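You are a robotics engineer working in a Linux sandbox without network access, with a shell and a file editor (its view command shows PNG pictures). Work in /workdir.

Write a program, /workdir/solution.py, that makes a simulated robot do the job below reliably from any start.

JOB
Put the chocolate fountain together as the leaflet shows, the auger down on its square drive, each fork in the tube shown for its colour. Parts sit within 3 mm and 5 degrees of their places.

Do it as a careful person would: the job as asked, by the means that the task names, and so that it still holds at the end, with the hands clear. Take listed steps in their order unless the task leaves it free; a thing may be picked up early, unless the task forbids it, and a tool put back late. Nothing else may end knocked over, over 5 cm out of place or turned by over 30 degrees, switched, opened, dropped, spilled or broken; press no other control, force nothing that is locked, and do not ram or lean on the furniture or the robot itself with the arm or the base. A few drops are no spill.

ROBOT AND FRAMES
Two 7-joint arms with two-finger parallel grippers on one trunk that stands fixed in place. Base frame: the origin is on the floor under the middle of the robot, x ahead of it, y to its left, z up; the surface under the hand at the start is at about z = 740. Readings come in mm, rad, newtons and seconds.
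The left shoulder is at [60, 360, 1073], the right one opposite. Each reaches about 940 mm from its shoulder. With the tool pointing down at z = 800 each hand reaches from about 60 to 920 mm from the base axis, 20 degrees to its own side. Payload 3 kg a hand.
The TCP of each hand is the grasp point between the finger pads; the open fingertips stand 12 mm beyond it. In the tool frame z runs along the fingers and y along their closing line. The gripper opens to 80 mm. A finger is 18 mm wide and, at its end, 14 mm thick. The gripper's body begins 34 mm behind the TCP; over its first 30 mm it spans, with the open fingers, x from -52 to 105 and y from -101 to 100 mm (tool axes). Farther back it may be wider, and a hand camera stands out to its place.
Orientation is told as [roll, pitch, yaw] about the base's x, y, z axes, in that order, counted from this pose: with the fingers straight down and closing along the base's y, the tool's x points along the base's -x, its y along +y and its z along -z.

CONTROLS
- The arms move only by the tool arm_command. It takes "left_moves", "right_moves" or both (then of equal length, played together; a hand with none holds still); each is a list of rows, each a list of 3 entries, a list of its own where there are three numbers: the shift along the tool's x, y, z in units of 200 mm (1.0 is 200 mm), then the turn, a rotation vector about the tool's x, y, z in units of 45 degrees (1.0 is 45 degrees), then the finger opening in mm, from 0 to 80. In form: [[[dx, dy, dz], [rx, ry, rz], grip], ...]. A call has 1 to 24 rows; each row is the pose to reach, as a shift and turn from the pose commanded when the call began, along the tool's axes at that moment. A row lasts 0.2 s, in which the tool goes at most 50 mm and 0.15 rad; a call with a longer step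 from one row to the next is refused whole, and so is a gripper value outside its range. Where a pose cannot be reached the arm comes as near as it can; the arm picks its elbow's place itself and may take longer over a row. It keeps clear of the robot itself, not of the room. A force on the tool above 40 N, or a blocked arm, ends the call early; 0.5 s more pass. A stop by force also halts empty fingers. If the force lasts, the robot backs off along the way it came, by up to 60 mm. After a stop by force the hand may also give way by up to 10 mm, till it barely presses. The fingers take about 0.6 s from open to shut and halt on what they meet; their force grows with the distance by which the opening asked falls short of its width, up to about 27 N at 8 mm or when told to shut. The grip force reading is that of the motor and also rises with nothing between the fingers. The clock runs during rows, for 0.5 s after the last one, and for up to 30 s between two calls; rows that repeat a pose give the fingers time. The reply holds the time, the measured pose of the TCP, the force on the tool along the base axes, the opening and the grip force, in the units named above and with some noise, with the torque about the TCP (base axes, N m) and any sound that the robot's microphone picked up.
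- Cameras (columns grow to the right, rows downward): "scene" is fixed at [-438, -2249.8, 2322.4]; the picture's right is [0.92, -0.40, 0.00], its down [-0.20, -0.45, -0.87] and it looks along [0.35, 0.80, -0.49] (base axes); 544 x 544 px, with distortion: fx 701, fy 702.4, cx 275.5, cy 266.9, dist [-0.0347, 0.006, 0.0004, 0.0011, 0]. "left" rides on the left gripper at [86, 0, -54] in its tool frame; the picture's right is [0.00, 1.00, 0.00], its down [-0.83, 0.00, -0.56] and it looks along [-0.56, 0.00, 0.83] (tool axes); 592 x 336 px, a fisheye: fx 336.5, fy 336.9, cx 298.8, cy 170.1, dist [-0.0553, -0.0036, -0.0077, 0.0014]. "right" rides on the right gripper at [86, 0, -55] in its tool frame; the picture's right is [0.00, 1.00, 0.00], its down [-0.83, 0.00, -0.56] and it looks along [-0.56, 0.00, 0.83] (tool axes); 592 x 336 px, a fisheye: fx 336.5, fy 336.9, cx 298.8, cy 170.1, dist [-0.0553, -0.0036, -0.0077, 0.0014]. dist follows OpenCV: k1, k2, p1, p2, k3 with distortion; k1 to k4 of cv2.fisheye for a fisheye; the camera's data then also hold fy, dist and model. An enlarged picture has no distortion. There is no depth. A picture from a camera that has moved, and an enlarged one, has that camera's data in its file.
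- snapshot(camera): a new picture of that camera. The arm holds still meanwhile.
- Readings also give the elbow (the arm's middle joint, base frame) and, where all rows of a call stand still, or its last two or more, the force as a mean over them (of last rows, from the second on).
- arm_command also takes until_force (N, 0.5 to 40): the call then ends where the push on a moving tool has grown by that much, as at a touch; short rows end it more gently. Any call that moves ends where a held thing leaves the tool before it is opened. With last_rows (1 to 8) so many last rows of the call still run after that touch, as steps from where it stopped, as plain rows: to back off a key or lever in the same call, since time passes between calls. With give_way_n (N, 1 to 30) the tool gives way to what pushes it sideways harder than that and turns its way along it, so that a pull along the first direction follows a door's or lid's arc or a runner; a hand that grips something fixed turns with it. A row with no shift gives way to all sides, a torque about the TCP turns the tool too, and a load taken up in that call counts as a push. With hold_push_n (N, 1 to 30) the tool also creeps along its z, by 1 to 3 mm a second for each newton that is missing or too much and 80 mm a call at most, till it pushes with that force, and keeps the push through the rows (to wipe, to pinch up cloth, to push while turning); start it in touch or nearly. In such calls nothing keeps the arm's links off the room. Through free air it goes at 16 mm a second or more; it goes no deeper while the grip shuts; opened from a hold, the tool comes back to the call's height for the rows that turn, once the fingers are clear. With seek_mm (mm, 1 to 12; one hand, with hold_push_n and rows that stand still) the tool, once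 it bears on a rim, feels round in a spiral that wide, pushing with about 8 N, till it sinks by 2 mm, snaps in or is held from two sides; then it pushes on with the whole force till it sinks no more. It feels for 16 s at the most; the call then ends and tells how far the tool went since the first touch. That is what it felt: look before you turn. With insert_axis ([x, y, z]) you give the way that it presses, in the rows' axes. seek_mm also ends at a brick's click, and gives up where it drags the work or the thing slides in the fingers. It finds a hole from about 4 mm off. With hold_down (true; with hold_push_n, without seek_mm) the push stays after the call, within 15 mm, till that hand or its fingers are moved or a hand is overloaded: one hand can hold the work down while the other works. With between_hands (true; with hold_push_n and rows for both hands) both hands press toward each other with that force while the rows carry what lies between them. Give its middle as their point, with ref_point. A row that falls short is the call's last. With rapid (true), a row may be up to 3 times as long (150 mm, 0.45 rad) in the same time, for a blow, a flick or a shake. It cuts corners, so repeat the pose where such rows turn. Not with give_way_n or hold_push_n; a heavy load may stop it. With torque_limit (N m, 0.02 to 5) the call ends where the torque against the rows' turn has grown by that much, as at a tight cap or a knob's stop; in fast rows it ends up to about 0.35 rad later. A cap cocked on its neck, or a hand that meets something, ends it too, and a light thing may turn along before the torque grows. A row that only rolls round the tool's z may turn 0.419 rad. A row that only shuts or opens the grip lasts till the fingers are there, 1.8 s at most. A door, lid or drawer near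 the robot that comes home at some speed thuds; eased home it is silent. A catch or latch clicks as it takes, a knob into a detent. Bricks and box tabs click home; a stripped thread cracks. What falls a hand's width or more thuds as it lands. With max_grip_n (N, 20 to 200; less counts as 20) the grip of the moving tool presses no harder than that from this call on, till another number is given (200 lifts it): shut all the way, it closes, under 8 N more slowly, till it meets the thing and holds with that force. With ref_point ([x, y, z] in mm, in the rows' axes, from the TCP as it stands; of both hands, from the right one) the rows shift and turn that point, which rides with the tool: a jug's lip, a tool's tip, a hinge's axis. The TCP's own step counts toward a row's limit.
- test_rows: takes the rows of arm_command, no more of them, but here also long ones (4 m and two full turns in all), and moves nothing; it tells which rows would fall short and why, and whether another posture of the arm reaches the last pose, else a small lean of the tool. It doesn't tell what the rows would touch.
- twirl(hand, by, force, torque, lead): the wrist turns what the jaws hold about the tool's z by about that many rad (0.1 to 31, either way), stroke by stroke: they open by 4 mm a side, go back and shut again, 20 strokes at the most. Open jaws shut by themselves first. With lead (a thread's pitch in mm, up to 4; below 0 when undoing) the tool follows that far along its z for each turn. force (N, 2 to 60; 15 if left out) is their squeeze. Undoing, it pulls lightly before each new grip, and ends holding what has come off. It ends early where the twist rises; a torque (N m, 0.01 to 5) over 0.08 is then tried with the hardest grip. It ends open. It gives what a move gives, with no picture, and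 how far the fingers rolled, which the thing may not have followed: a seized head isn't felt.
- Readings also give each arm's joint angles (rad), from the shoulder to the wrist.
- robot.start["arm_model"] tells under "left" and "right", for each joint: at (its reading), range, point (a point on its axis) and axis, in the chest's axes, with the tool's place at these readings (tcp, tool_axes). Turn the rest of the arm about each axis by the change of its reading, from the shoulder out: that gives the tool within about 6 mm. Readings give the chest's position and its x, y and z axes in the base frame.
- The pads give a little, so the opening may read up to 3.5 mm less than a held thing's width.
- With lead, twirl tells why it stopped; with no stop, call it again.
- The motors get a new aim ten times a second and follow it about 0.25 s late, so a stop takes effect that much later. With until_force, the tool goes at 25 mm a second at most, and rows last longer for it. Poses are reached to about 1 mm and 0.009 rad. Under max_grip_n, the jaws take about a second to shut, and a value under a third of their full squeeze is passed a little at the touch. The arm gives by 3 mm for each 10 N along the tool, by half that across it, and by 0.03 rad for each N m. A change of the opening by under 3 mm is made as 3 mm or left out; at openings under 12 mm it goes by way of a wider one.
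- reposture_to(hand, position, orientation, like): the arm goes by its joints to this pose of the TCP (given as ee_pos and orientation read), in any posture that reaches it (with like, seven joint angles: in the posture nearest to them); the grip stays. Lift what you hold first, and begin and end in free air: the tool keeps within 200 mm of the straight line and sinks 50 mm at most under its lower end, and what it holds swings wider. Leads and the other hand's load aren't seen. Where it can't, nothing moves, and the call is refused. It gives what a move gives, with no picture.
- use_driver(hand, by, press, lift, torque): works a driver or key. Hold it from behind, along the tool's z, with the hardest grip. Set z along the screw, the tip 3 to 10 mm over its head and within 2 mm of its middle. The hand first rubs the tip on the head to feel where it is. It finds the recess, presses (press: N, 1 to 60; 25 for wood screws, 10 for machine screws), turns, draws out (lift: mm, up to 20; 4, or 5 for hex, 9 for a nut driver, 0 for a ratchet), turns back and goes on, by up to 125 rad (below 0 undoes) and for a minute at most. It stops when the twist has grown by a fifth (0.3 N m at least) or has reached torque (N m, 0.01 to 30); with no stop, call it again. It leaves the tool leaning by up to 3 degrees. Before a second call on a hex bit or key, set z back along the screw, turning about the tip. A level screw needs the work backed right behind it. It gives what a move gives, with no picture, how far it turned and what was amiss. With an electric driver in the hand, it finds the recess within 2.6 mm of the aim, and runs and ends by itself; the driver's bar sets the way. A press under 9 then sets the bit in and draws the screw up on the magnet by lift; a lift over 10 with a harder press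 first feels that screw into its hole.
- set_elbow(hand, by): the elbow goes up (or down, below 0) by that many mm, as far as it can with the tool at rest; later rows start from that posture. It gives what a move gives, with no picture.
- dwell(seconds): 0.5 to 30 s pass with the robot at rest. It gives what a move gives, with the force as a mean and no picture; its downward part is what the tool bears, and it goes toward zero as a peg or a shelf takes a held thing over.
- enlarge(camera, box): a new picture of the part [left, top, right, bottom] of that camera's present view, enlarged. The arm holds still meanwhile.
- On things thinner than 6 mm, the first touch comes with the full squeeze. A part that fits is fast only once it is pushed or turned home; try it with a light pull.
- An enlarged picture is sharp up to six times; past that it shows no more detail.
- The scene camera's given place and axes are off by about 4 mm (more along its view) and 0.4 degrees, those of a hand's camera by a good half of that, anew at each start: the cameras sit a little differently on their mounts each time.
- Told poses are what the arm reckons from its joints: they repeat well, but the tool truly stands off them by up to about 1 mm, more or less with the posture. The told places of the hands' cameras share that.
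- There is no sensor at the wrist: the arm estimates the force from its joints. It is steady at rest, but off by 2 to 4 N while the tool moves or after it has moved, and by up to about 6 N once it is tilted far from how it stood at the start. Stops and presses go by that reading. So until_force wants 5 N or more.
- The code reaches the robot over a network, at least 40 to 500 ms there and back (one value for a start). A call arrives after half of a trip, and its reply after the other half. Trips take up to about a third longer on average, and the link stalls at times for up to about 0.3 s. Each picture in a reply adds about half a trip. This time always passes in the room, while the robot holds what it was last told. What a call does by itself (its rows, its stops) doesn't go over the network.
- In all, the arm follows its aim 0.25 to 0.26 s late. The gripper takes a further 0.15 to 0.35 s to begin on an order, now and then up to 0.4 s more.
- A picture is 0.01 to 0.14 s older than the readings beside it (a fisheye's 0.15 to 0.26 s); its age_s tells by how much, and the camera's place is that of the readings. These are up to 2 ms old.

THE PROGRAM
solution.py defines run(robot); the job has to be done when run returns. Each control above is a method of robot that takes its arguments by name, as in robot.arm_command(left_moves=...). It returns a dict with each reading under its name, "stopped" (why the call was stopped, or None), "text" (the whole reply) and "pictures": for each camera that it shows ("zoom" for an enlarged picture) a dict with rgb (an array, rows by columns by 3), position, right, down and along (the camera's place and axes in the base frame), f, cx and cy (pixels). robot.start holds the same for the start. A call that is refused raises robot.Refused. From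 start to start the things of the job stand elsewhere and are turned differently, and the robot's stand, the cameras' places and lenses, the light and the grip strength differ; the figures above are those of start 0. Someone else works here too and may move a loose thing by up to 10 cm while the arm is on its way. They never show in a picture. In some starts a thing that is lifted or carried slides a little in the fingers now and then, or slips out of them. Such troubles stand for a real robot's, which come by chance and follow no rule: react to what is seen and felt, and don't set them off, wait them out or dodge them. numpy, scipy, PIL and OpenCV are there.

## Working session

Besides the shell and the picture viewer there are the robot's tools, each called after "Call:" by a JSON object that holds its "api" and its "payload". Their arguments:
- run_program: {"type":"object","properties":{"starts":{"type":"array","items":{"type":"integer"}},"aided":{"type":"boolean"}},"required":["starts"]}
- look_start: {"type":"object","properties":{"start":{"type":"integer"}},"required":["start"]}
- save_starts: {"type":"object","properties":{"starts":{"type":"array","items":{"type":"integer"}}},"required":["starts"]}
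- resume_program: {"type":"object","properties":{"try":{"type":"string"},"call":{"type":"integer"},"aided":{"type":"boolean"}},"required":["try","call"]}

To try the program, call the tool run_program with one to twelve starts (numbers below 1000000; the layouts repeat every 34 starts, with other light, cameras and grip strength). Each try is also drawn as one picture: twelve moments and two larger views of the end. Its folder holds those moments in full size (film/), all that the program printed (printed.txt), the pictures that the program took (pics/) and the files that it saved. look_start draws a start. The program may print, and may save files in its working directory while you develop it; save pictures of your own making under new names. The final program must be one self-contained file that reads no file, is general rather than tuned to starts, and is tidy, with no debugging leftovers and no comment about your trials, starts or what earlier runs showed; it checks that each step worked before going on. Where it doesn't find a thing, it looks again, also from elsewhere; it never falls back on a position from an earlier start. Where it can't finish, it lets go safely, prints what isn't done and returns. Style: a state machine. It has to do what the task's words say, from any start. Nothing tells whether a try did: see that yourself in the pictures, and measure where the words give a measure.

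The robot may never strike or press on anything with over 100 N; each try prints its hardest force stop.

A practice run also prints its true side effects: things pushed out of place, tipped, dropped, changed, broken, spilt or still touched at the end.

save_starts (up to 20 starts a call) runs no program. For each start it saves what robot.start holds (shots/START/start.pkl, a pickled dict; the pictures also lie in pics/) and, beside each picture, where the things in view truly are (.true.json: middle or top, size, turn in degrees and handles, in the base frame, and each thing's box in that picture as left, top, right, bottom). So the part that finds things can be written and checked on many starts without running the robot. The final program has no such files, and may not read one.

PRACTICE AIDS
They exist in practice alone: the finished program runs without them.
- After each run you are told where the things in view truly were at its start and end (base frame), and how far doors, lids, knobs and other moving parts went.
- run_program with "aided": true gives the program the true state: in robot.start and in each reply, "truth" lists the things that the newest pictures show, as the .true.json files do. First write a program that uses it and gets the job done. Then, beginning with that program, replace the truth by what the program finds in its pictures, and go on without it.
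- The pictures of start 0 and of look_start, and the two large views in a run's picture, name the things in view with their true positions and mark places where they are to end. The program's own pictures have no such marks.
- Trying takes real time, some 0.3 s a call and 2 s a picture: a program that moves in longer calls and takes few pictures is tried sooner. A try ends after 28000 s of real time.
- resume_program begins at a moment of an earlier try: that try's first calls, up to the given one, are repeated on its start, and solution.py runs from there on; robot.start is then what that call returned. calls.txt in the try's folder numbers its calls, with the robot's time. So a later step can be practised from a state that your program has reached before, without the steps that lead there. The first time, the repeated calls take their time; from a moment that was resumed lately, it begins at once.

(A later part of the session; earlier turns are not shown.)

```bash
cd /workdir && cat src/e_space.py
```

```text
# ---------------------------------------------------------------------------------- free space

# Balls (x, y, z, radius) in the tool's axes that enclose a hand with its camera, and one finger from its pad out.
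HAND_BALLS = np.array([*((x, y, -45, 12) for x in (-11, 11) for y in np.linspace(-93, 93, 9)),
                       *((0, y, z, 31) for z in (-68, -100) for y in np.linspace(-78, 78, 5)),
                       (-38, 0, -56, 22), (-38, 0, -76, 22), (95, 0, -68, 21), (65, 0, -85, 12), (40, 0, -92, 16),
                       (0, -62, -130, 38), (0, 62, -130, 38), *((0, 0, z, 50) for z in (-135, -180, -220, -262))], float)
FINGER_BALLS = np.array([*itertools.product((-5, 5), (4, 10), (8, 0), (4,)), (0, 16, -20, 11)], float)

# Balls around wrist and forearm: how far toward the elbow, how far aside, and their radius.
ARM_BALLS = np.array([(0, -5, 54), (0, 40, 52), (0, 85, 54), (60, 102, 32), (100, 100, 30), (140, 90, 34),
                      (185, 45, 52), (235, 0, 60), (300, 0, 62), (384, 0, 85)], float)
AMPLE, EMPTY_CRUISE, LADEN_CRUISE = 25.0, 250.0, 75.0


def finger_balls(opening):
    one = FINGER_BALLS + np.multiply.outer(opening, [0, 0.5, 0, 0])[..., None, :]
    return np.concatenate([one, one * [1, -1, 1, 1]], -2)


def carried(poses, balls):
    """Balls of the tool's axes, in the base frame for each pose."""
    centres = poses[..., None, :3] + balls[..., :3] @ np.swapaxes(tool_axes(poses), -1, -2)
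    return np.concatenate([centres, np.broadcast_to(balls[..., 3:], centres.shape[:-1] + (1,))], -1)


def arm_state(hand, poses):
    """With the elbow up: balls around the forearm, by how much (mm or degrees) the joints stay off their limits, and the wrist's bend."""
    x, y, z = np.moveaxis(tool_axes(poses), -1, 0)
    flange = poses[..., :3] - 207 * z
    out = unit(flange - shoulder(hand))
    for _ in range(7):
        wrist = flange - 88 * out
        span, line = norm(wrist - shoulder(hand)), unit(wrist - shoulder(hand))
        above = unit(UP - line * line[..., 2:])
        d = np.clip(span, 100, 719)[..., None]
        bend = np.arccos((392.8 ** 2 + d * d - 326.6 ** 2) / (2 * 392.8 * d)) + 0.2116
        fore = np.cos(bend) * line - np.sin(bend) * above
        out = unit(fore - z * dot(fore, z)[..., None])
    pivot = np.cross(z, out)
    twist = np.degrees(np.arccos(np.clip(dot(np.cross(line, above), pivot), -1, 1)))
    flex = np.degrees(np.arccos(np.clip(dot(fore, z), -1, 1)))
    plain = bearing(line) - poses[..., 3]
    roll = SIDE[hand] * (plain + wrap(np.degrees(np.arctan2(dot(out, y), -dot(out, x))) - plain))
    slack = np.min([718 - span, span - 250, 145 - twist, 2 * flex - 16, 165 - flex, 204 - roll, roll + 114], 0)
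    centres = wrist[..., None, :] - ARM_BALLS[:, :1] * fore[..., None, :] + ARM_BALLS[:, 1:2] * SIDE[hand] * pivot[..., None, :]
    return np.concatenate([centres, np.broadcast_to(ARM_BALLS[:, 2:], centres.shape[:-1] + (1,))], -1), slack, flex


def whole_arm(hand, poses, balls):
    return np.concatenate([carried(poses, balls), arm_state(hand, poses)[0]], -2)


def gap_between(balls, others):
    gaps = norm(balls[..., :, None, :3] - others[..., None, :, :3]) - balls[..., :, None, 3] - others[..., None, :, 3]
    return gaps.min((-1, -2))


def effort(change):
    """The length of a move, with a turn counted as the way of the hand's far corners."""
    return np.hypot(norm(change[..., :3]), 2.0 * norm(change[..., 3:]))


def drawn_in(hand, pose):
    """The pose, moved toward its shoulder as far as the arm's reach asks for."""
    options = shifted(pose, np.arange(0, 300, 15)[:, None] * heading(bearing(shoulder(hand) - pose[:3])))
    slack = arm_state(hand, options)[1]
    return pose if slack[0] > 0 else options[np.argmax(slack > 10)]


PARKED = {hand: np.array([400.0, 400.0 * SIDE[hand], 1150.0, 0.0, 0.0]) for hand in HANDS}
PARKED_BALLS = {hand: whole_arm(hand, pose, np.array([(20, y, -50, 85) for y in (-40, 40)], float)) for hand, pose in PARKED.items()}


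def off_parked(hand, poses):
    """The room between an arm in these poses and the other one, parked."""
    return gap_between(whole_arm(hand, poses, HAND_BALLS), PARKED_BALLS[OTHER[hand]])


class Space:
    """What an arm must keep off: things, the room and the balls of the other arm. shunned: hands and poses that have failed."""

    def __init__(self, things, room, shunned, other=None):
        self.things, self.room, self.shunned, self.other = things, room, shunned, other

    def gap(self, balls, skip=None):
        """The room around each set of balls, as far as it matters."""
        points = balls[..., :3]
        least = self.room.distance(points) if self.room else points[..., 2] - TABLE
        for thing in self.things:
            near = norm(points - (thing.top + thing.foot) / 2) < balls[..., 3] + (220 if thing.kind == "base" else 160)
            if thing is not skip and near.any():
                least[near] = np.minimum(least[near], thing.distance(points[near]))
        least = (least - balls[..., 3]).min(-1)
        return least if self.other is None else np.minimum(least, gap_between(balls, self.other))

    def merit(self, hand, poses, opening, between=None):
        """How good poses are: the room around arm and fingers, less a toll near the joints' limits."""
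        arm, slack, _ = arm_state(hand, poses)
        able, merit = slack >= 0, slack - 500
        fingers = carried(poses[able], finger_balls(np.broadcast_to(opening, able.shape)[able]))
        room = np.minimum(self.gap(np.concatenate([carried(poses[able], HAND_BALLS), arm[able]], -2)), 6 * self.gap(fingers, between))
        merit[able] = np.minimum(room, AMPLE) - 0.3 * np.maximum(20 - slack[able], 0)
        return merit

    def route(self, hand, start, goal, balls, laden, margin, leeway, strays):
        """A short chain of straight moves from start to goal, or None. An empty hand keeps high; a load stays low, over the table.
        The wrist stays bent, as the elbow swings aside when it passes through straight. The margin is kept except near a tight end,
        and with more leeway the way may stay tight for longer. strays: how many places around each end are tried at random."""
        def excess(poses):
            return carried(poses, balls)[..., 2].min(-1) - TABLE - (LADEN_CRUISE if laden else EMPTY_CRUISE)

        nodes = [start, goal]
        for aside, (away, down) in itertools.product((0, -60, 60) * laden, ((200, excess(goal)), (200, 0), (110, 0))):
            nodes.append(drawn_in(hand, shifted(goal, away * heading(bearing(start - goal) + aside) - down * UP)))
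        for end, lift, pull in itertools.product((start, goal), (45, 100, 170, 250, 330, 410), (0, 130)):
            nodes.append(drawn_in(hand, shifted(end, [-pull, 0, lift])))
        for end, x, y, z in itertools.product((start, goal), (430, 600), (100, 330), (1120, 1270)):
            nodes.append(np.r_[x, y * SIDE[hand], z, end[3:]])
        for end in (start, goal):
            nodes += list(end + np.random.default_rng(0).uniform([-200, -160, 0, -45, 0], [40, 160, 260, 45, 0], (strays, 5)))
        if min(start[4], goal[4]) < -25:
            nodes += [np.r_[node[:4], 0] for node in nodes if node[4] < -25]
        nodes = np.array(nodes)
        room, slack = self.gap(whole_arm(hand, nodes, balls)), arm_state(hand, nodes)[1]

        def free(i, j):
            poses = np.linspace(nodes[i], nodes[j], int(effort(nodes[j] - nodes[i]) / 12) + 2)
            wanted = np.min(room[:2] + np.maximum(0.15 * effort(poses[:, None] - nodes[:2]) - leeway, -4), 1)
            return (arm_state(hand, poses)[1].min() >= min(0.0, slack[:2].min() - 2)
                    and (self.gap(whole_arm(hand, poses, balls)) >= np.minimum(wanted, margin)).all())

        steps, low, high = nodes[:, None] - nodes, np.maximum(-excess(nodes), 0), np.maximum(excess(nodes), 0)
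        cost = effort(steps) + 15 + norm(steps[..., :2]) * np.maximum(low[:, None], low) / 40
        bends = arm_state(hand, nodes + np.linspace(0.1, 0.9, 5)[:, None, None, None] * steps)[2]
        cost += effort(steps) * np.maximum(35 - bends, 0).mean(0) / 3
        if laden:
            cost += effort(steps) * (high[:, None] + high) / 200 + 4 * self.room.exposure(nodes)
        cost[:, 2 + np.flatnonzero((room[2:] < min(margin, room[:2].min() - 4)) | (slack[2:] < 0))] = 0
        proven = set()
        for _ in range(1500):
            before = dijkstra(cost, indices=0, return_predecessors=True)[1]
            if before[1] < 0:
                break
            chain = [1]
            while chain[0]:
                chain.insert(0, before[chain[0]])
            for leg in zip(chain, chain[1:]):
                if leg not in proven and not free(*leg):
                    cost[leg] = 0
                    break
                proven.add(leg)
            else:
                return nodes[chain[1:]]


class Scene:
    """What is known of the table and of the work done."""

    def __init__(self):
        self.base = self.pot = self.room = self.rest = self.order = None
        self.loose, self.planted, self.shunned, self.last_seen, self.built = [], [], [], {}, 0

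    def wanted(self):
        """What is still to be put in place, in its order."""
        forks = [Thing("fork", self.base.top, AXES, colour) for colour in COLOURS if colour not in self.planted]
        return [*map(self.seat, range(self.built, len(STEPS))), *forks]

    def missing(self):
        """What is wanted but has no known place, as it was last."""
        lacking = Counter(thing.name for thing in self.wanted()) - Counter(thing.name for thing in self.loose)
        return [self.last_seen.get(thing.name, thing) for thing in self.wanted() if lacking[thing.name]]

    def seat(self, step):
        kind, height = STEPS[step]
        return Thing(kind, np.r_[self.base.top[:2], TABLE + height], self.base.axes)

    def tower_top(self):
        """What the next part goes on."""
        return [self.base, *(self.seat(step) for step in range(self.built) if STEPS[step][0] in ("basin", "riser"))][-1]

    def tube(self, colour):
        return Thing("tube", self.base.foot + self.base.axes @ np.r_[TUBE_PLACES[self.order.index(colour)], TUBE_TOP])

    def planted_fork(self, colour):
        return Thing("fork", self.tube(colour).top + HANDLE_LENGTH * UP, self.base.axes, colour)

    def home(self, thing):
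        """Where a thing belongs, if its turn has come."""
        if thing.colour:
            return self.planted_fork(thing.colour)
        return self.seat(self.built) if thing.kind == STEPS[self.built][0] else None

    def in_pot(self):
        return Thing("auger", self.pot.foot + (POT_FLOOR + KINDS["auger"].height) * UP)

    def tick_off(self, thing):
        self.planted += [thing.colour] * (thing.kind == "fork")
        self.built += thing.kind != "fork"

    def add(self, thing):
        """Takes note of a loose thing that has been seen from close by."""
        thing.inspected = True
        self.loose.append(thing)

    def lose(self, thing):
        self.loose = [other for other in self.loose if other is not thing]
        self.last_seen[thing.name] = thing

    def shift(self, thing, found):
        """Takes note that a standing thing has been moved. The auger may have gone along with its pot."""
        if thing is self.pot:
            self.pot, self.loose = found, [other for other in self.loose if other.kind != "auger"]
        else:
            self.loose = [found if other is thing else other for other in self.loose]

    def things(self, step=None):
        """All that stands about now, or when the turn of a later step has come."""
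        if not self.base:
            return []
        step = self.built if step is None else step
        used = {kind for kind, _ in STEPS[self.built:]} - {kind for kind, _ in STEPS[step:]}
        return [self.base, *([self.pot] if self.pot else []), *map(self.seat, range(step)), *map(self.planted_fork, self.planted),
                *(thing for thing in self.loose if thing.kind not in used)]

    def space(self, step=None, without=None, other=None):
        return Space([thing for thing in self.things(step) if thing is not without], self.room, self.shunned, other)

    def free_places(self, thing, tilt, hands):
        """The thing on bare table with this tilt, in many ways: first those with room, near these hands and far from the edge."""
        others = [other for other in self.things() if other is not thing]
        spots = np.array(list(itertools.product(*(np.arange(low + 30, high - 30, 20.0) for low, high in zip(*SURVEY_AREA)))))
        ways = tilted(tilt, np.arange(0.0, 360.0, 30.0 if 0 < tilt < 180 else 360.0))
        points = spots[:, None, None] + (np.linspace(-0.5, 0.5, 5)[:, None] * thing.shape.height * ways[:, None])[..., :2]
        table = np.minimum(self.room.plan.at(self.room.inland, points), self.room.distance(np.insert(points, 2, TABLE + 60, -1)))
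        gap = np.min([plan_distance(points, others), table + 10, norm(points - self.rest) - 90], 0).min(-1) - thing.drop(AXES[0])
        reach = np.max([norm(spots - shoulder(hand)[:2]) for hand in hands], 0)
        toll = 0.2 * np.maximum(reach - 560, 0) + 0.3 * self.room.exposure(spots)
        worth = np.where(gap > 18, np.minimum(gap, 60) - toll[:, None], -np.inf)
        while worth.max() > -np.inf:
            spot, way = np.unravel_index(worth.argmax(), worth.shape)
            worth[norm(spots - spots[spot]) < 50, way] = -np.inf
            yield thing.stood(spots[spot], ways[way])
```

```bash
cd /workdir && cat src/c_view.py
```

```text
# ------------------------------------------------------------------------------------ pictures

class View:
    """A picture of a hand's camera. mount: the camera's shift and turn from where it is told to be."""

    def __init__(self, picture, tcp, axes, opening, mount):
        self.picture, self.tcp, self.tool = picture, tcp, axes
        self.rgb = np.asarray(picture["rgb"])
        self.focal = np.array([picture["f"], picture.get("fy", picture["f"])])
        self.centre = np.array([picture["cx"], picture["cy"]])
        self.remount(mount)
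        self.log = np.log(cv2.GaussianBlur(self.rgb.astype(np.float32), (0, 0), 0.7) + 8)
        self.open, self.blurred = self._beside_fingers(opening), {}

    def remount(self, mount):
        told = np.array([self.picture[k] for k in ("right", "down", "along")], float).T
        self.place = np.asarray(self.picture["position"], float) + told @ mount[:3]
        self.axes = told @ Rotation.from_rotvec(np.radians(mount[3:])).as_matrix()

    def project(self, points):
        p = (points - self.place) @ self.axes
        if self.picture.get("model") != "fisheye":
            return p[..., :2] / np.maximum(p[..., 2:], 1.0) * self.focal + self.centre
        off = norm(p[..., :2])[..., None] + 1e-9
        angle = np.minimum(np.arctan2(off, p[..., 2:]), 1.3)
        k, a = self.picture["dist"], angle * angle
        return angle * (1 + a * (k[0] + a * (k[1] + a * (k[2] + a * k[3])))) * p[..., :2] / off * self.focal + self.centre

    def scale(self, point):
        """Pixels per mm at a point."""
        return self.focal[0] / norm(point - self.place)

    def sees(self, pixels):
        return sampled(self.open, pixels) > 0.99

    def edges(self, blur):
        """Edges as doubled directions; their length nears 1 as the contrast grows."""
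        blur = max(round(blur * 2) / 2, 0.8)
        if blur not in self.blurred:
            t = doubled_edges(cv2.GaussianBlur(features(self.log), (0, 0), blur))
            contrast = np.sqrt(norm(t)) * 2.5 * np.hypot(blur, 1.2)
            self.blurred[blur] = (unit(t) * (self.open * contrast / (contrast + 0.15))[..., None]).astype(np.float32)
        return self.blurred[blur]

    def covered_by(self, things):
        """The pixels that these things take up."""
        mask = np.zeros_like(self.open)
        for thing in things:
            for radius, low, high, *aside in thing.shape.body:
                rims = np.concatenate([circle(radius + 4, z, 20)[0] for z in (low - 2, high + 2)]) + np.r_[aside or (0, 0), 0]
                self._fill(mask, thing.foot + rims @ thing.axes.T, 1.0)
        return mask

    def _fill(self, mask, points, value):
        cv2.fillConvexPoly(mask, cv2.convexHull(np.clip(self.project(points), -2e4, 2e4).astype(np.int32)), value)

    def _beside_fingers(self, opening):
        mask = np.zeros(self.rgb.shape[:2], np.float32)
        mask[2:-2, 2:-2] = 1
        sections = ((13, -1, 15), (-11, -1, 16), (-24, 7, 27), (-40, 7, 27))
        for side in (-1, 1):
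            for pair in zip(sections, sections[1:]):
                corners = np.array([[x, side * (opening / 2 + y), z] for z, *ys in pair for y in ys for x in (-11, 11)])
                self._fill(mask, self.tcp + corners @ self.tool.T, 0.0)
        return mask


def features(log):
    """Brightness, warmth (red over blue) and greenness of a picture in log colours."""
    mix = np.array([[0.35, 1.5, -0.75], [0.45, 0.0, 1.5], [0.2, -1.5, -0.75]], np.float32)
    return log @ mix


def hue(log):
    return features(log)[..., 1:] * np.float32([1, 2])


def tint(log, colour):
    """From -1 to 1: how much nearer a pixel is to this handle colour than to any other colour."""
    hues = hue(log)
    gaps = {name: norm(hues - np.float32(value)) for name, value in {**COLOURS, **NEUTRALS}.items()}
    own = gaps.pop(colour)
    other = np.min(list(gaps.values()), 0)
    return (other - own) / (other + own)


def doubled_edges(image):
    """For each pixel its squared gradient, as a vector at twice its angle."""
    gx, gy = (cv2.Sobel(image, -1, *order) / 8 for order in ((1, 0), (0, 1)))
    return np.stack([dot(gx, gx) - dot(gy, gy), 2 * dot(gx, gy)], -1)


Fit = namedtuple("Fit", "thing score")


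def fit(view, thing, shifts, turns=(), pivot=None, among=()):
    """Lays a thing on the edges of a view. It may go by each of the shifts and turns (base axes), either way."""
    moves = np.array([np.r_[shift, 0, 0, 0] for shift in shifts] + [np.r_[0, 0, 0, np.radians(turn)] for turn in turns])
    pivot = thing.top if pivot is None else pivot
    points, along = thing.wire(view.place, among)
    scale, chance = view.scale(points.mean(0)), np.random.default_rng(0)

    def placed(amounts, at=points):
        change = np.atleast_2d(amounts) @ moves
        turn = Rotation.from_rotvec(change[:, 3:]).as_matrix()
        return view.project(pivot + change[:, None, :3] + (at - pivot) @ turn.transpose(0, 2, 1))

    def linear(amounts):
        pixels = placed(amounts)[0]
        normal = unit(placed(amounts, points + 0.1 * along)[0] - pixels)[:, ::-1] * [1, -1]
        rates = dot(placed(amounts + 0.01 * np.eye(len(moves))) - pixels, normal).T * 100 / scale
        return pixels, normal, np.stack([normal[:, 0] ** 2 - normal[:, 1] ** 2, 2 * normal[:, 0] * normal[:, 1]], -1), rates

    kept = np.zeros((1, len(moves)))
    for blur, count, spread in ((0.7, 1500 * len(moves), None), (0.45, 2000, 0.8), (0.25, 1000, 0.35)):
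        _, _, doubled, rates = linear(kept[0])
        if spread is None:
            trials = chance.uniform(-1, 1, (count, len(moves)))
        else:
            shape = np.linalg.inv(rates.T @ rates / len(rates) / spread ** 2 + 9 * np.eye(len(moves)))
            trials = kept[np.arange(count) % len(kept)] + chance.multivariate_normal(0 * kept[0], shape, count)
        trials, some = np.clip(np.r_[kept, trials], -1, 1), slice(None, None, 1 + len(points) // 150)
        scores = dot(sampled(view.edges(blur * scale), placed(trials, points[some])), doubled[some]).mean(1)
        kept = trials[np.argsort(0.01 * dot(trials, trials) - scores)[:count // 100]]

    amounts, edges = kept[0], view.edges(0.15 * scale)
    for window in (0.6, 0.5, 0.4, 0.4):
        pixels, normal, doubled, rates = linear(amounts)
        offsets = np.linspace(-window, window, 25)
        strength = dot(sampled(edges, pixels[:, None] + scale * offsets[:, None] * normal[:, None]), doubled[:, None])
        off = offsets[strength.argmax(1)]
        weight = np.maximum(strength.max(1), 0) ** 2 * (np.abs(off) < window) / (1 + (off / 0.25) ** 2)
        weight *= 600 / (weight.sum() + 1)
        amounts = amounts + np.linalg.solve(rates.T * weight @ rates + 4 * np.eye(len(moves)), rates.T @ (weight * off) - 4 * amounts)
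    seen = view.sees(pixels)
    change = amounts @ moves
    moved = thing.at(thing.top - pivot).out_of(pivot + change[:3], Rotation.from_rotvec(change[3:]).as_matrix())
    return Fit(moved, float(strength[:, 6:-6].max(1).sum() / max(seen.sum(), 0.4 * len(seen))))


def best(options):
    """The fit or errand with the highest score."""
    return max(options, key=lambda option: option.score)


class Search:
    """Seeks a thing in any pose, in several views at once, by the edges that known things don't account for.

    A guess is the thing's middle, the way its top points, and its spin about that.
    """

    STEP, POINTS = 7.5, 56

    def __init__(self, views, thing, known):
        self.views, self.thing, self.known, self.chance = views, thing, known, np.random.default_rng(0)
        self.gates = [self._gate(view) for view in views]
        distance = np.clip(min(norm(view.place - thing.middle) for view in views), 220, 400)
        self.spins = np.arange(0.0, 360.0, 20.0) if thing.kind in SLIM else np.zeros(1)
        outlines = [[self._outline(spin, slant, distance) for spin in self.spins] for slant in np.arange(0, 181, self.STEP)]
        self.points, self.doubled = np.moveaxis(np.array(outlines, np.complex64), 2, 0)

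    def _outline(self, spin, slant, distance):
        """Points spread over its edges as they show from this side, and their doubled normals."""
        along, across, toward = Rotation.from_euler("yz", [slant, spin], degrees=True).as_matrix().T
        eye = distance * toward
        points, ways = self.thing.at(self.thing.shape.height / 2 * UP, AXES).wire(eye)
        flat, ahead = (p @ (1j * across - along) * distance / (distance - p @ toward) for p in (points, points + 0.1 * ways))
        chosen, apart = [], np.full(len(flat), np.inf)
        for _ in range(self.POINTS):
            chosen.append(apart.argmax())
            apart = np.minimum(apart, np.abs(flat - flat[chosen[-1]]))
        return flat[chosen], -np.exp(2j * np.angle(ahead - flat))[chosen]

    def _gate(self, view):
        """How much each pixel's edge counts: little on known things, and for a fork most beside its colour."""
        gate, reach = np.ones_like(view.open), 1 + 2 * int(1 + 2 * view.scale(self.thing.middle))
        if self.thing.colour:
            return 0.4 + 0.6 * cv2.dilate(np.float32(tint(view.log, self.thing.colour) > 0.1), np.ones((reach, reach)))
        for other in self.known:
            points, ways = other.wire(view.place, self.known)
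            half = 0.07 * norm(points - other.middle)[:, None] * ways
            strokes = np.clip(view.project(np.stack([points - half, points + half], 1)), -1e4, 1e4)
            cv2.polylines(gate, strokes.round().astype(np.int32), False, 0.3, reach)
        return gate

    def scores(self, guesses, blur):
        total, weight = np.zeros(len(guesses)), np.full(len(guesses), 0.15)
        for view, gate in zip(self.views, self.gates):
            inside = np.flatnonzero(view.sees(view.project(guesses[:, :3])))
            if not len(inside):
                continue
            image = np.dstack([view.edges(blur * np.median(view.scale(guesses[inside, :3]))) * gate[..., None], view.open])
            for some in np.array_split(inside, 1 + len(inside) // 20000):
                middle, up = guesses[some, :3], guesses[some, 3:6]
                toward = unit(view.place - middle)
                along, eye = unit(up - toward * dot(up, toward)[:, None]), (toward[:, None] @ leaning(up))[:, 0]
                side = (np.rint(np.degrees(np.arccos(np.clip(eye[:, 2], -1, 1))) / self.STEP).astype(int),
                        np.rint((bearing(eye) - guesses[some, 6]) / 360 * len(self.spins)).astype(int) % len(self.spins))
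                centre, a, b = ((view.project(middle + shift) @ [1, 1j])[:, None] for shift in (0, along, np.cross(along, toward)))
                pixels = np.complex64(centre) + np.complex64(a - centre) * self.points[side].real + np.complex64(b - centre) * self.points[side].imag
                x, y, seen = np.moveaxis(sampled(image, pixels.view(np.float32).reshape(len(some), -1, 2)), -1, 0)
                match = ((x - 1j * y) * self.doubled[side]).mean(1) * np.exp(2j * np.angle(a - centre))[:, 0]
                sharp = np.minimum(view.scale(middle), 1.0)
                total[some] += sharp * match.real
                weight[some] += sharp * seen.mean(1)
        return total / weight

    def _tolls(self, guesses):
        """For sinking into the table or a known thing, and less so for floating over them."""
        middle, up = guesses[:, :3], guesses[:, 3:6]
        core = np.concatenate([circle(0.75 * radius, (low + high - self.thing.shape.height) / 2, 6)[0] for radius, low, high in self.thing.shape.body])
        points = middle[:, None] + core @ leaning(up).transpose(0, 2, 1)
        over = middle[:, 2] - self.thing.drop(up) - TABLE
        apart = np.min([other.distance(points).min(1) for other in self.known], 0)
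        return 0.02 * np.maximum(-2 - np.minimum(over, apart), 0) + 0.002 * np.clip(np.minimum(over, apart - 15), 0, 40)

    def resting(self, places):
        """Guesses at these places: in the poses in which it rests on the table, or in any pose on top of things."""
        count, stable = len(places), self.thing.resting_tilts() + [LYING_TILTS.get(self.thing.kind, 0.0)] * 2
        askew = self.chance.random(count) < 0.5
        up = tilted(self.chance.choice(stable, count) + askew * self.chance.normal(0, 25, count), self.chance.uniform(0, 360, count))
        under = np.max([np.where(norm(places - other.middle[:2]) < other.shape.body[0][0] + 15, other.top[2] - TABLE, 15)
                        for other in self.known], 0)
        return np.c_[places, TABLE + self.thing.drop(up) + askew * under * self.chance.random(count), up, self.chance.uniform(0, 360, count)]

    def propped(self, count):
        """Guesses for a rod that sticks out over the rim of the seated basin, or leans on it."""
        (radius, height), yaw = KINDS["basin"].marks[0], self.chance.uniform(0, 360, count)
        up = tilted(self.chance.uniform(25, 155, count), yaw + self.chance.normal(0, 35, count))
        over = STEPS[0][1] - KINDS["basin"].height + height + self.chance.uniform(6, 20, (count, 1))
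        along = self.chance.uniform(-0.25, 0.25, (count, 1)) * self.thing.shape.height
        return np.c_[self.known[0].foot + radius * heading(yaw) + over * UP + along * up, up, self.chance.uniform(0, 360, count)]

    def around(self, guesses, spread, count):
        size = max(self.thing.shape.height / 2, *(body[0] for body in self.thing.shape.body))
        steps = self.chance.normal(0, spread, (count, 7)) * [1, 1, 1, 1 / size, 1 / size, 1 / size, 15]
        guesses = guesses[np.arange(count) % len(guesses)] + steps
        guesses[:, 3:6] = unit(guesses[:, 3:6])
        if self.thing.kind == "auger":
            screwed = self.chance.normal(0, 8, count) * (self.chance.random(count) < 0.3)
            guesses += screwed[:, None] * np.c_[guesses[:, 3:6], np.zeros((count, 3)), np.full(count, 360 / FLIGHT_PITCH)]
        return guesses

    def leads(self, guesses, blurs):
        """Fits at different places, the best first, from guesses that are sifted and refined at these blurs."""
        for blur in blurs:
            scores = self.scores(guesses, blur)
            order = np.argsort(-scores)[:30000]
            guesses, scores, groups = guesses[order], scores[order] - self._tolls(guesses[order]), []
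            while len(groups) < 24 and scores.max() > -1:
                near = np.flatnonzero(norm((guesses - guesses[scores.argmax()])[:, :6] * [1, 1, 1, 25, 25, 25]) < 25)
                groups.append((scores.max(), guesses[near[np.argsort(-scores[near])[:25]]]))
                scores[near] = -np.inf
            kept = np.concatenate([group for _, group in groups])
            guesses = np.r_[kept, self.around(kept, blur, 20000), self.around(kept, 0.4 * blur, 20000)]
        return [Fit(self.thing.laid(group[0, :3], group[0, 3:6], group[0, 6]), score) for score, group in groups]

    def nearby(self, spread):
        """Fits near the place where it is thought to be, the best first."""
        middle, up = self.thing.middle, self.thing.up
        guesses = np.r_[self.around(np.array([np.r_[middle, up, 0], np.r_[middle, -up, 0]]), 8.0, 40000),
                        self.resting(self.chance.normal(middle[:2], spread, (160000, 2))),
                        self.propped(200000 * (self.thing.kind in SLIM and norm((middle - self.known[0].top)[:2]) < 150))]
        return self.leads(guesses, (2.5, 2.0, 1.5, 1.2, 1.0, 0.8, 0.6))


class Plan:
    """Several views laid on level planes: rows run along x and columns along y."""

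    def __init__(self, views, low, high, step):
        self.views, self.low, self.step = views, np.asarray(low, float), step
        self.grid = np.stack(np.meshgrid(*(np.arange(a, b, step) for a, b in zip(low, high)), indexing="ij"), -1)
        self.fields = {}
        self.wood = np.median(np.concatenate([features(log)[weight > 0.3] for log, weight in self.layers(0.0)]), 0)

    def layers(self, height):
        points = np.concatenate([self.grid, np.full(self.grid.shape[:2] + (1,), TABLE + height)], -1)
        for view in self.views:
            pixels = view.project(points).astype(np.float32)
            steep = (view.place[2] - TABLE - height) / norm(points - view.place)
            yield sampled(view.log, pixels), (view.sees(pixels) * np.maximum(steep - 0.4, 0)).astype(np.float32)

    def field(self, height):
        """Edges at this height, as doubled directions of length up to 1, and how well each place is seen."""
        if height not in self.fields:
            edges = seen = 0
            for log, weight in self.layers(height):
                t = doubled_edges(features(log)) * np.float32([-1, 1])
                edges = edges + t * (weight / (norm(t) + 0.05 ** 2))[..., None]
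                seen = seen + weight
            self.fields[height] = edges, seen
        return self.fields[height]

    def ring(self, radius, height):
        """For each place, how much of a ring about it shows as an edge."""
        edges, seen = self.field(height)
        reach = int(radius / self.step) + 3
        x, y = np.mgrid[-reach:reach + 1, -reach:reach + 1] * self.step
        band = np.exp(-0.5 * ((np.hypot(x, y) - radius) / (0.7 * self.step)) ** 2).astype(np.float32)
        band /= band.sum()
        angle = 2 * np.arctan2(y, x)

        def summed(image, kernel):
            return cv2.filter2D(image, -1, kernel.astype(np.float32), borderType=cv2.BORDER_CONSTANT)
        return (summed(edges[..., 0], band * np.cos(angle)) + summed(edges[..., 1], band * np.sin(angle))) / (summed(seen, band) + 0.12)

    def score(self, kind, lift=0.0):
        """For each place, how well an upright thing of this kind shows there, with its foot lift over the table."""
        return np.mean([self.ring(radius, height + lift) for radius, height in KINDS[kind].marks], 0)

    def share(self, height, test):
        """For each place, the share of the views in which test(log colours) holds."""
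        hits = seen = 0
        for log, weight in self.layers(height):
            hits, seen = hits + weight * test(log), seen + weight
        return hits / (seen + 0.02)

    def at(self, image, points):
        return sampled(np.asarray(image, np.float32), ((points[..., :2] - self.low) / self.step)[..., ::-1])

    def peak(self, image):
        index = np.unravel_index(np.argmax(image), image.shape)
        return self.grid[index], float(image[index])
```

```bash
cd /workdir && cat src/d_survey.py; cat dev/wrap.py dev/x6.py dev/build.sh dev/s1.sh dev/ed.py
```

```text
# -------------------------------------------------------------------------------------- survey

SURVEY_AREA = ((290, -500), (1060, 700))


def find_base(plan, before=None):
    """The base, by its housing or, near where it was before, by the basin on it. Its plate and tubes tell its heading and bear it out."""
    scores = plan.score("base")
    if before:
        scores = np.maximum(scores, plan.score("basin", STEPS[0][1] - KINDS["basin"].height)) * (norm(plan.grid - before.top[:2]) < 170)
    axis, score = plan.peak(scores)
    if score < 0.3 and not before:
        raise Trouble("the base is not in sight")
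    dark = plan.share(12.0, lambda log: features(log)[..., 0] < plan.wood[0] - 0.6)
    rims = cv2.dilate(plan.ring(7.0, TUBE_TOP), np.ones((5, 5)))
    plate = [(x, y) for x in (100, 112, 124, 136) for y in range(-74, 75, 12)]
    beyond = [(x, y) for x in (100, 112, 124, 136) for y in (-90, 90)] + [(152, y) for y in range(-74, 75, 21)]

    def shown(base):
        return sum(weight * plan.at(image, base.top[:2] + np.array(points) @ base.axes[:2, :2].T).mean()
                   for weight, image, points in ((1, dark, plate), (-0.5, dark, beyond), (1, rims, TUBE_PLACES)))
    base = max((Thing("base", np.r_[axis, TABLE + KINDS["base"].height], turned(yaw)) for yaw in range(360)), key=shown)
    return before if before and shown(before) > shown(base) - 0.15 else base


def plan_distance(points, things):
    """How far places lie from the outlines of things, as seen from above."""
    least = np.full(points.shape[:-1], np.inf)
    for thing in things:
        for radius, low, high, *aside in thing.shape.body:
            a, b = (thing.foot[:2] + thing.axes[:2] @ np.r_[aside or (0, 0), z] for z in (low, high))
            share = np.clip(dot(points - a, b - a) / max(dot(b - a, b - a), 1.0), 0, 1)
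            least = np.minimum(least, norm(points - a - share[..., None] * (b - a)) - radius)
    return least


def find_parts(plan, kinds, known):
    """Upright parts of these kinds, the plainest first, each beside what is known by then."""
    found, gaps = [], plan_distance(plan.grid, known)
    for kind in sorted(kinds, key=("basin", "large", "pot", "crown", "riser", "small", "medium").index):
        score = plan.score(kind)
        if kind == "pot":
            blue = plan.share(25.0, lambda log: features(log)[..., 1] < plan.wood[1] - 0.75)
            score = score * np.minimum(1, 3 * cv2.GaussianBlur(blue.astype(np.float32), (0, 0), 12 / plan.step))
        radius = max(body[0] for body in KINDS[kind].body)
        place, peak = plan.peak(score * (gaps > radius - 10))
        if peak > 0.28:
            found.append(Thing(kind, np.r_[place, TABLE + KINDS[kind].height]))
            gaps = np.minimum(gaps, plan_distance(plan.grid, found[-1:]))
    return found


def lying_fork(colour, middle, yaw, bed):
    """A fork with the middle of its handle at this place and height, and its tines along yaw."""
    return Thing("fork", np.r_[middle[:2], TABLE + bed] - HANDLE_LENGTH / 2 * heading(yaw), frame_about(-heading(yaw), UP), colour)


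def find_forks(plan, colours, known):
    """Lying forks, by the coloured strips of their handles. They are taken to point away from the robot."""
    found, free = [], plan_distance(plan.grid, known) > 0
    for colour in colours:
        share = plan.share(19.0, lambda log: tint(log, colour) > 0.1) * free
        strips = []
        for outline in cv2.findContours((share > 0.4).astype(np.uint8), cv2.RETR_EXTERNAL, cv2.CHAIN_APPROX_NONE)[0]:
            a, b, c, _ = plan.low + plan.step * cv2.boxPoints(cv2.minAreaRect(outline))[:, ::-1]
            short, long = sorted((b - a, c - b), key=norm)
            strips.append((np.hypot((norm(long) - HANDLE_LENGTH) / 25, (norm(short) - 14) / 12), (a + c) / 2, wrap(bearing(long), 180)))
        misfit, middle, yaw = min(strips, key=lambda strip: strip[0], default=(np.inf, None, None))
        if misfit < 1.3:
            found.append(lying_fork(colour, middle, yaw, FORK_BEDS[0]))
    return found


def novelty(before, plan, known, height=18.0):
    """For each place, how plainly something that is neither wood nor known has turned up there since the plan before."""
    points, hits, seen = np.insert(plan.grid, 2, TABLE + height, -1), 0, 0
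    for view, (old, old_weight), (new, new_weight) in zip(plan.views, before.layers(height), plan.layers(height)):
        weight = np.minimum(old_weight, new_weight) * (1 - sampled(view.covered_by(known), view.project(points)))
        if (weight > 0.2).any():
            change, strange = (image - np.median(image[weight > 0.2], 0) for image in (features(new - old), features(new)))
            size = np.minimum(norm(change * [0.5, 1, 1.5]) / 0.25, np.hypot(np.minimum(strange[..., 1], 0), 1.5 * strange[..., 2]) / 0.35)
            hits, seen = hits + weight * np.clip(1.5 * size - 0.5, 0, 1), seen + weight
    return hits / (seen + 0.08)


def blobs(plan, image):
    """The middles of the bright patches of a plan, the largest first."""
    image = cv2.GaussianBlur(image.astype(np.float32), (0, 0), 5 / plan.step)
    count, labels = cv2.connectedComponents((image > 0.3).astype(np.uint8))
    patches = sorted((labels == label for label in range(1, count)), key=lambda patch: -image[patch].sum())
    return [plan.grid[patch].mean(0) for patch in patches]


def leaflet_marks(feet):
    """Where the plan's four marks stand, over these points of the leaflet's lower edge."""
    lean = np.radians(LEAFLET_LEAN)
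    return feet[..., None, :] + MARKS_UP[:, None] * np.array([np.sin(lean), 0, np.cos(lean)])


def read_marks(view, low, high):
    """The colours of the plan's marks from the top down, the point of the lower edge under them, and a score."""
    x, y = np.meshgrid(*(np.arange(a, b, 0.8) for a, b in zip(low, high)))
    feet = np.stack([x.ravel(), y.ravel(), np.full(x.size, TABLE)], -1)
    pixels = view.project(leaflet_marks(feet)).transpose(1, 0, 2)
    near, around = (cv2.GaussianBlur(hue(view.log), (0, 0), size * view.scale(feet.mean(0))) for size in (1.0, 7.0))
    spots, tints = sampled((near - around) * view.open[..., None], pixels), {}
    for colour, value in COLOURS.items():
        way = unit(np.subtract(value, NEUTRALS["steel"]))
        tints[colour] = spots @ way - np.abs(spots @ [-way[1], way[0]])
    scores = {order: np.min([tints[colour][row] for row, colour in enumerate(order)], 0) for order in itertools.permutations(COLOURS)}
    order = max(scores, key=lambda option: scores[option].max())
    return order, feet[scores[order].argmax()], float(scores[order].max())


def solve_mount(sightings, base):
    """From pairs of a view and the base as it shows there: the camera's shift and turn on its mount, and the base."""
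    marks = np.array([(0, 0, 0), *((*place, TUBE_TOP - base.shape.height) for place in TUBE_PLACES)])
    pixels = [view.project(seen.top + marks @ seen.axes.T) for view, seen in sightings]

    def gaps(values):
        points = base.top + values[6:9] + marks @ (turned(values[9]) @ base.axes).T
        rows = [values / [2.5, 2.5, 4, 0.25, 0.25, 0.25, 50, 50, 0.6, 20]]
        for (view, _), seen in zip(sightings, pixels):
            view.remount(values[:6])
            rows.append((view.project(points) - seen).ravel() / view.scale(base.top) / 0.4)
        return np.concatenate(rows)
    values = least_squares(gaps, np.zeros(10), loss="soft_l1").x
    return values[:6], base.at(base.top + np.r_[values[6:8], 0], turned(values[9]) @ base.axes)


class Room:
    """The table with its walls, the leaflet's stand, and the things on it that are no part of the job."""

    STRANGE_HEIGHT, SHELF_HEIGHT, SHELF_DEPTH = 112.0, 480.0, 260.0

    def __init__(self, views, things, marks_foot):
        self.plan = Plan(views, np.subtract(SURVEY_AREA[0], 100), np.add(SURVEY_AREA[1], 100), 4.0)
        self.leaflet = marks_foot[:2] + [0, MARKS_ASIDE]
        self.far = self.leaflet[0] + LEAFLET_DEPTH
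        (x, y), wood = np.moveaxis(self.plan.grid, -1, 0), Plan(views, *SURVEY_AREA, 4.0).wood

        def not_wood(log):
            bright, warm, green = np.moveaxis(features(log) - wood, -1, 0)
            return ((np.abs(warm) > 0.33) | (np.abs(green) > 0.09) | (bright < -1.0)) & (log.max(-1) < np.log(245))
        other, raised = self.plan.share(0.0, not_wood), self.plan.share(35.0, not_wood)
        covered = (plan_distance(self.plan.grid, things) < 0).astype(np.uint8)
        ours = cv2.fillConvexPoly(np.zeros_like(covered), cv2.convexHull(cv2.findNonZero(covered)), 1) > 0

        warmth = self.plan.share(0.0, lambda log: features(log)[..., 1] - wood[1])
        warmth = np.median(warmth[(x[:, 0] > x[ours].min()) & (x[:, 0] < x[ours].max() - 60)], 0)
        walled = np.convolve(warmth, np.repeat([-1, 1], 4), "same") * (np.abs(y[0] - y[ours].max() - 90) < 100)
        self.left = y[0, walled.argmax()] + 4

        beside = (spread(ours, 4.0) > 25) & (y < self.left - 60) & (x < self.leaflet[0] - 30) & (x > x[ours].min())
        strange = cv2.morphologyEx((beside & (other > 0.5) & (raised > 0.4)).astype(np.uint8), cv2.MORPH_OPEN, np.ones((3, 3)))
        self.strange = spread(strange > 0, 4.0)
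        table = ours | (self.plan.share(0.0, lambda log: ~not_wood(log)) > 0.45)
        self.inland = spread(cv2.morphologyEx(table.astype(np.uint8), cv2.MORPH_CLOSE, np.ones((5, 5))) == 0, 4.0)
        self.edge = x[(self.inland[:, ours.any(0)] > 0).mean(1).cumsum().searchsorted(2.0), 0]

    def exposure(self, points):
        """How much nearer than is safe places lie to the table's open edge."""
        return np.maximum(self.edge + 120 - points[..., 0], 0)

    def distance(self, points):
        x, y, z = np.moveaxis(points, -1, 0)
        z, lean = z - TABLE, np.radians(LEAFLET_LEAN)
        shelf = np.hypot(np.maximum(self.far - self.SHELF_DEPTH - x, 0), np.maximum(self.SHELF_HEIGHT - z, 0))
        leaflet = np.max([(self.leaflet[0] - x) * np.cos(lean) + z * np.sin(lean), np.abs(y - self.leaflet[1]) - LEAFLET_WIDTH / 2,
                          z - LEAFLET_LENGTH * np.cos(lean)], 0)
        strange = np.hypot(self.plan.at(self.strange, points), np.maximum(z - self.STRANGE_HEIGHT, 0))
        return np.min([z + 8, self.far - x, self.left - y, shelf, leaflet - 4, strange], 0)


def spread(mask, step):
    """For each place of a plan, how far it lies from the mask."""
    return np.minimum(cv2.distanceTransform((~mask).astype(np.uint8), cv2.DIST_L2, 5) * step, 1000.0)


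# ======================= DEV WRAPPER =======================
import pickle, time as _time, sys as _sys, traceback
np.set_printoptions(suppress=True, precision=1, linewidth=200)
_N={'fountain base':'base','fountain basin':'basin','riser tube':'riser','large tier':'large','medium tier':'medium','small tier':'small','fountain crown':'crown','auger':'auger','narrow pot':'pot','dipping fork':'fork'}
class _D: calls=0; truth=[]; recs=[]; job=None; state=''; pend=[]; t0=_time.process_time(); w0=_time.time()
class _Proxy:
    def __init__(s,r): s._r=r; s.start=r.start; s.Refused=r.Refused
    def __getattr__(s,n):
        f=getattr(s._r,n)
        def g(**k):
            if _time.time()-_D.w0>globals().get('_WALL',3000) or _D.calls>2500: raise KeyError('dev limit')
            _flush(); r=f(**k); _D.calls+=1
            if n in('snapshot','enlarge'):
                _D.truth=r.get('truth',[])
                for p in r['pictures'].values(): p['n']=_D.calls; p['truth']=_D.truth
            elif r.get('stopped') and ('until_force' not in k or 'left the' in r['stopped'] or max(norm(np.array(r[h+'_contact_force'])) for h in HANDS)>16 or 'above' in r['stopped'] or 'back' in r['stopped']): print('   STOP',_D.calls,r['stopped'][:110],[r[h+'_ee_pos'] for h in HANDS if h+'_moves' in k])
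            snd=[l for l in r.get('text','').split('\n') if 'sound' in l.lower() or 'thud' in l.lower() or 'heard' in l.lower()]
            if snd: print('   SOUND',_D.calls,snd)
            return r
        return g
def _true_top(th,T):
    k={'spigot':None,'tube':None,'knob':'auger','handle':'fork'}.get(th.kind,th.kind); out=[]
    for t in T:
        kk=_N.get(t['name']); c=np.array(t['centre'],float)
        if kk=='base':
            ax=c-33.05*heading(t['yaw'])+1.05*heading(t['yaw']+90); ax[2]=840
            if k=='base': out.append((ax,t))
            if th.kind=='tube': out+=[(ax+turned(t['yaw'])@np.r_[p,-6],t) for p in TUBE_PLACES]
        elif kk==k or (th.kind=='spigot' and kk in('basin','riser')):
            H=KINDS[kk].height if kk else 0
            if kk: out.append((c+(10*UP if kk=='basin' else H/2*th.up),t))
    return min(out,key=lambda o:norm(o[0]-th.top),default=(None,None))
_fit=fit
def fit(view,thing,*a,**k):
    f=_fit(view,thing,*a,**k); _D.pend.append((view,thing,f,_D.state)); return f
def _flush():
    P,_D.pend=_D.pend,[]
    for kind in dict.fromkeys('tier' if p[1].kind in TIERS else p[1].kind for p in P):
        Q=[p for p in P if ('tier' if p[1].kind in TIERS else p[1].kind)==kind]
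        view,th,f,st=max(Q,key=lambda p:p[2].score); tt,t=_true_top(f.thing,view.picture.get('truth',[]))
        s=f"   fit#{view.picture['n']} {f.thing.name} {f.score:.2f} d{f.thing.top-th.top} up{np.degrees(f.thing.up[:2]) if not f.thing.lying else round(bearing(f.thing.up),1)}"
        if len(Q)>1: s+=' 2nd %.2f'%sorted(p[2].score for p in Q)[-2]
        if tt is not None: s+=f" ERR{f.thing.top-tt} tilt{t['tilt']}"+(f" dyaw{wrap(bearing(f.thing.axes[:,0])-t['yaw']):.1f}" if kind in('base','auger') else '')
        print(s)
        _D.recs.append(dict(n=view.picture['n'],state=st,pic={k:v for k,v in view.picture.items() if k!='rgb'},tcp=view.tcp,tool=view.tool,place=view.place,cam=view.axes,opening=getattr(view,'opening',80),
            guess=(th.kind,th.top,th.axes),found=(f.thing.kind,f.thing.top,f.thing.axes),score=f.score))
_view=Rig._view
def _v(self,hand,picture):
    v=_view(self,hand,picture); v.opening=self.opening(hand); picture['hand']=hand; picture['mount']=self.mount[hand]; return v
Rig._view=_v
def _swivel(rig,h):
    tcp,R=rig.frame(h); W=arm_state(h,rig.pose(h))[0]; w=W[0,:3]*8/9+W[1,:3]/9; line=unit(w-shoulder(h)); ab=unit(UP-line*line[2]); e=np.array(rig.reply[h+'_elbow'])-shoulder(h)
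    return np.degrees(np.arctan2(dot(e,np.cross(line,ab)),dot(e,ab)))
_locate=locate; _V=[]
def locate(views,lead,scene):
    t0=_time.process_time(); f=_locate(views,lead,scene); _D.pend=[]; T=[t for v in views for t in v.picture.get('truth',[]) if _N.get(t['name'])==lead.kind]
    t=min(T,key=lambda t:norm(f.thing.middle-t['centre']),default=None)
    print(f"    locate#{views[0].picture['n']} {lead.name} lead{lead.middle} -> {f.score:.2f} {f.thing.middle} tilt {f.thing.tilt:.0f}"+(f" ERR{f.thing.middle-t['centre']} tilt{t['tilt']}" if t else '')+f" cpu {_time.process_time()-t0:.0f}")
    P=lambda t:(t.kind,t.top,t.axes,t.colour)
    _V.append(dict(views=[dict(n=v.picture['n'],pic={k:x for k,x in v.picture.items() if k!='rgb'},tcp=v.tcp,tool=v.tool,opening=v.opening) for v in views],lead=P(lead),known=[P(t) for t in scene.things()],found=P(f.thing),score=f.score)); pickle.dump(_V,open('locs.pkl','wb'))
    return f
def _wrap_state(name):
    f=getattr(Job,name)
    def g(self):
        _flush(); _D.state=name; e=self.errand
        if name!='choose': print(f"[{_D.calls} t{self.rig.reply['time']:.0f}] {name}"+(f" {e.purpose} {e.thing.name} {e.hand} {e.score:.0f} pick{e.pick} drop{e.drop}" if name=='take' else ''))
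        try: return f(self)
        finally:
            _flush()
            if name=='resurvey' and self.leads and self.scene.missing(): print('    leads',[l.middle.round().astype(int).tolist() for l in self.leads])
            if name=='survey': print('   ',self.scene.base and (self.scene.base.top[:2],round(bearing(self.scene.base.axes[:,0]))),' '.join(f'{t.colour or t.kind}{t.top[:2].round().astype(int)}' for t in self.scene.loose))
            if name=='calibrate': print('   mounts',{h:np.round(m,2).tolist() for h,m in self.rig.mount.items()},self.scene.base.top,bearing(self.scene.base.axes[:,0]),'left',self.scene.room.left,'edge',self.scene.room.edge,'far',self.scene.room.far)
    g.__name__=name; setattr(Job,name,g)
import inspect as _i
for _n,_f in list(vars(Job).items()):
    if callable(_f) and _f.__code__.co_argcount==1 and _n not in('run','progress','carry_on','look_over') and not _n.startswith('_'): _wrap_state(_n)
_ld=Job.let_down
def _let(self,hand,target,yaw,height,force=8.0):
    h=_ld(self,hand,target,yaw,height,force); print(f"   down#{_D.calls} high {h:.1f} foot-off {(self.rig.held(hand).foot-self.errand.target.foot)[:2]} yaw {yaw:.0f} F{self.rig.reply[hand+'_contact_force']}"); return h
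Job.let_down=_let
_go=Rig.go
def _g(self,hand,goal,pace=40.0):
    _go(self,hand,goal,pace); e=effort(goal-self.pose(hand)); sw=_swivel(self,hand)
    if e>6 or abs(sw)>20: print(f"   go#{_D.calls} {hand} {goal} off {e:.1f} swivel {sw:.0f} slack {arm_state(hand,goal)[1]:.0f} q{np.round(self.reply[hand+'_joint angles'],2).tolist()}")
Rig.go=_g
def run(robot):
    out=_sys.stdout; _sys.stdout=open('log.txt','w',buffering=1)
    try:
        _D.job=Job(_Proxy(robot)); _D.job.MOST_TROUBLES=globals().get('_MOST',Job.MOST_TROUBLES); _D.job.run()
    except Exception: traceback.print_exc(file=_sys.stdout)
    finally:
        _flush(); pickle.dump(_D.recs,open('recs.pkl','wb')); j=_D.job
        _sys.stdout.close(); _sys.stdout=out
        print('END progress',j.progress(),'troubles',dict(j.troubles),'calls',_D.calls,'cpu',round(_time.process_time()-_D.t0),'t',j.rig.reply['time'])
_P=dict(basin=.3,riser=.6,large=.5,medium=.5,small=.5,auger=.6,crown=.5,fork=.6)

_rng=np.random.default_rng(int(_time.time()*1000)%100000); _cmd=Rig._command
_due={k:int(_rng.random()<p) for k,p in globals().get('_P',dict(basin=.4,riser=.9,large=.4,medium=.4,small=.4,auger=.6,crown=.6,fork=1)).items()}; _due['fork']*=2; _fuse={}
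def _c(self,hand,rows,**k):
    L=self.load[hand]
    if L and not k and _due[L.kind] and len(rows)>1 and not self.load[OTHER[hand]]:
        if L.kind not in _fuse: _fuse[L.kind]=_rng.uniform(2,globals().get('_ROWS',40))*(2 if L.kind=='fork' else 1)+(_rng.integers(0,3)*45 if L.kind=='riser' else 0)
        _fuse[L.kind]-=len(rows)
        if _fuse[L.kind]<0:
            n=max(int(len(rows)+_fuse.pop(L.kind)),0); _due[L.kind]-=1; rows=[[a,b,(g if i<n else min(self.opening(hand)+16,80))] for i,(a,b,g) in enumerate(rows[:n+4])]
            self.reply=self.robot.arm_command(**{hand+'_moves':rows}); h=self.held(hand); print('   EMULATED SLIP',L.name,h.middle,'tilt',round(h.tilt))
            self.reply=self.robot.dwell(seconds=0.5); rows=[[[0,0,0],[0,0,0],0]]; _cmd(self,hand,rows); raise Trouble('emulated, still held')
    return _cmd(self,hand,rows,**k)
Rig._command=_c
#!/bin/bash
cd /workdir
if [ "$1" = final ]; then cat src/*.py > solution.py; else cat src/*.py dev/wrap.py $1 > solution.py; fi
python -m py_compile solution.py && python -m pyflakes solution.py 2>/dev/null | head; wc -l solution.py
#!/bin/bash
python dev/sum.py $1_start$2 ${3:-190} 2>&1 | awk -v s="== $1_start$2" '/^==/{p=($0==s)} p' | uniq | head -${4:-70}
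def sub(name,*pairs):
    import glob
    p=glob.glob(f'/workdir/src/{name}*.py')[0] if len(name)==1 else name; s=open(p).read()
    for a,b in zip(pairs[::2],pairs[1::2]):
        assert s.count(a)==1,(p,s.count(a),a[:80])
        s=s.replace(a,b)
    open(p,'w').write(s)
def block(name,start,end,new):
    import glob
    p=glob.glob(f'/workdir/src/{name}*.py')[0]; s=open(p).read()
    assert s.count(start)==1,(start,s.count(start)); a=s.index(start); b=s.index(end,a+1) if end else len(s)
    open(p,'w').write(s[:a]+new+s[b:])
```

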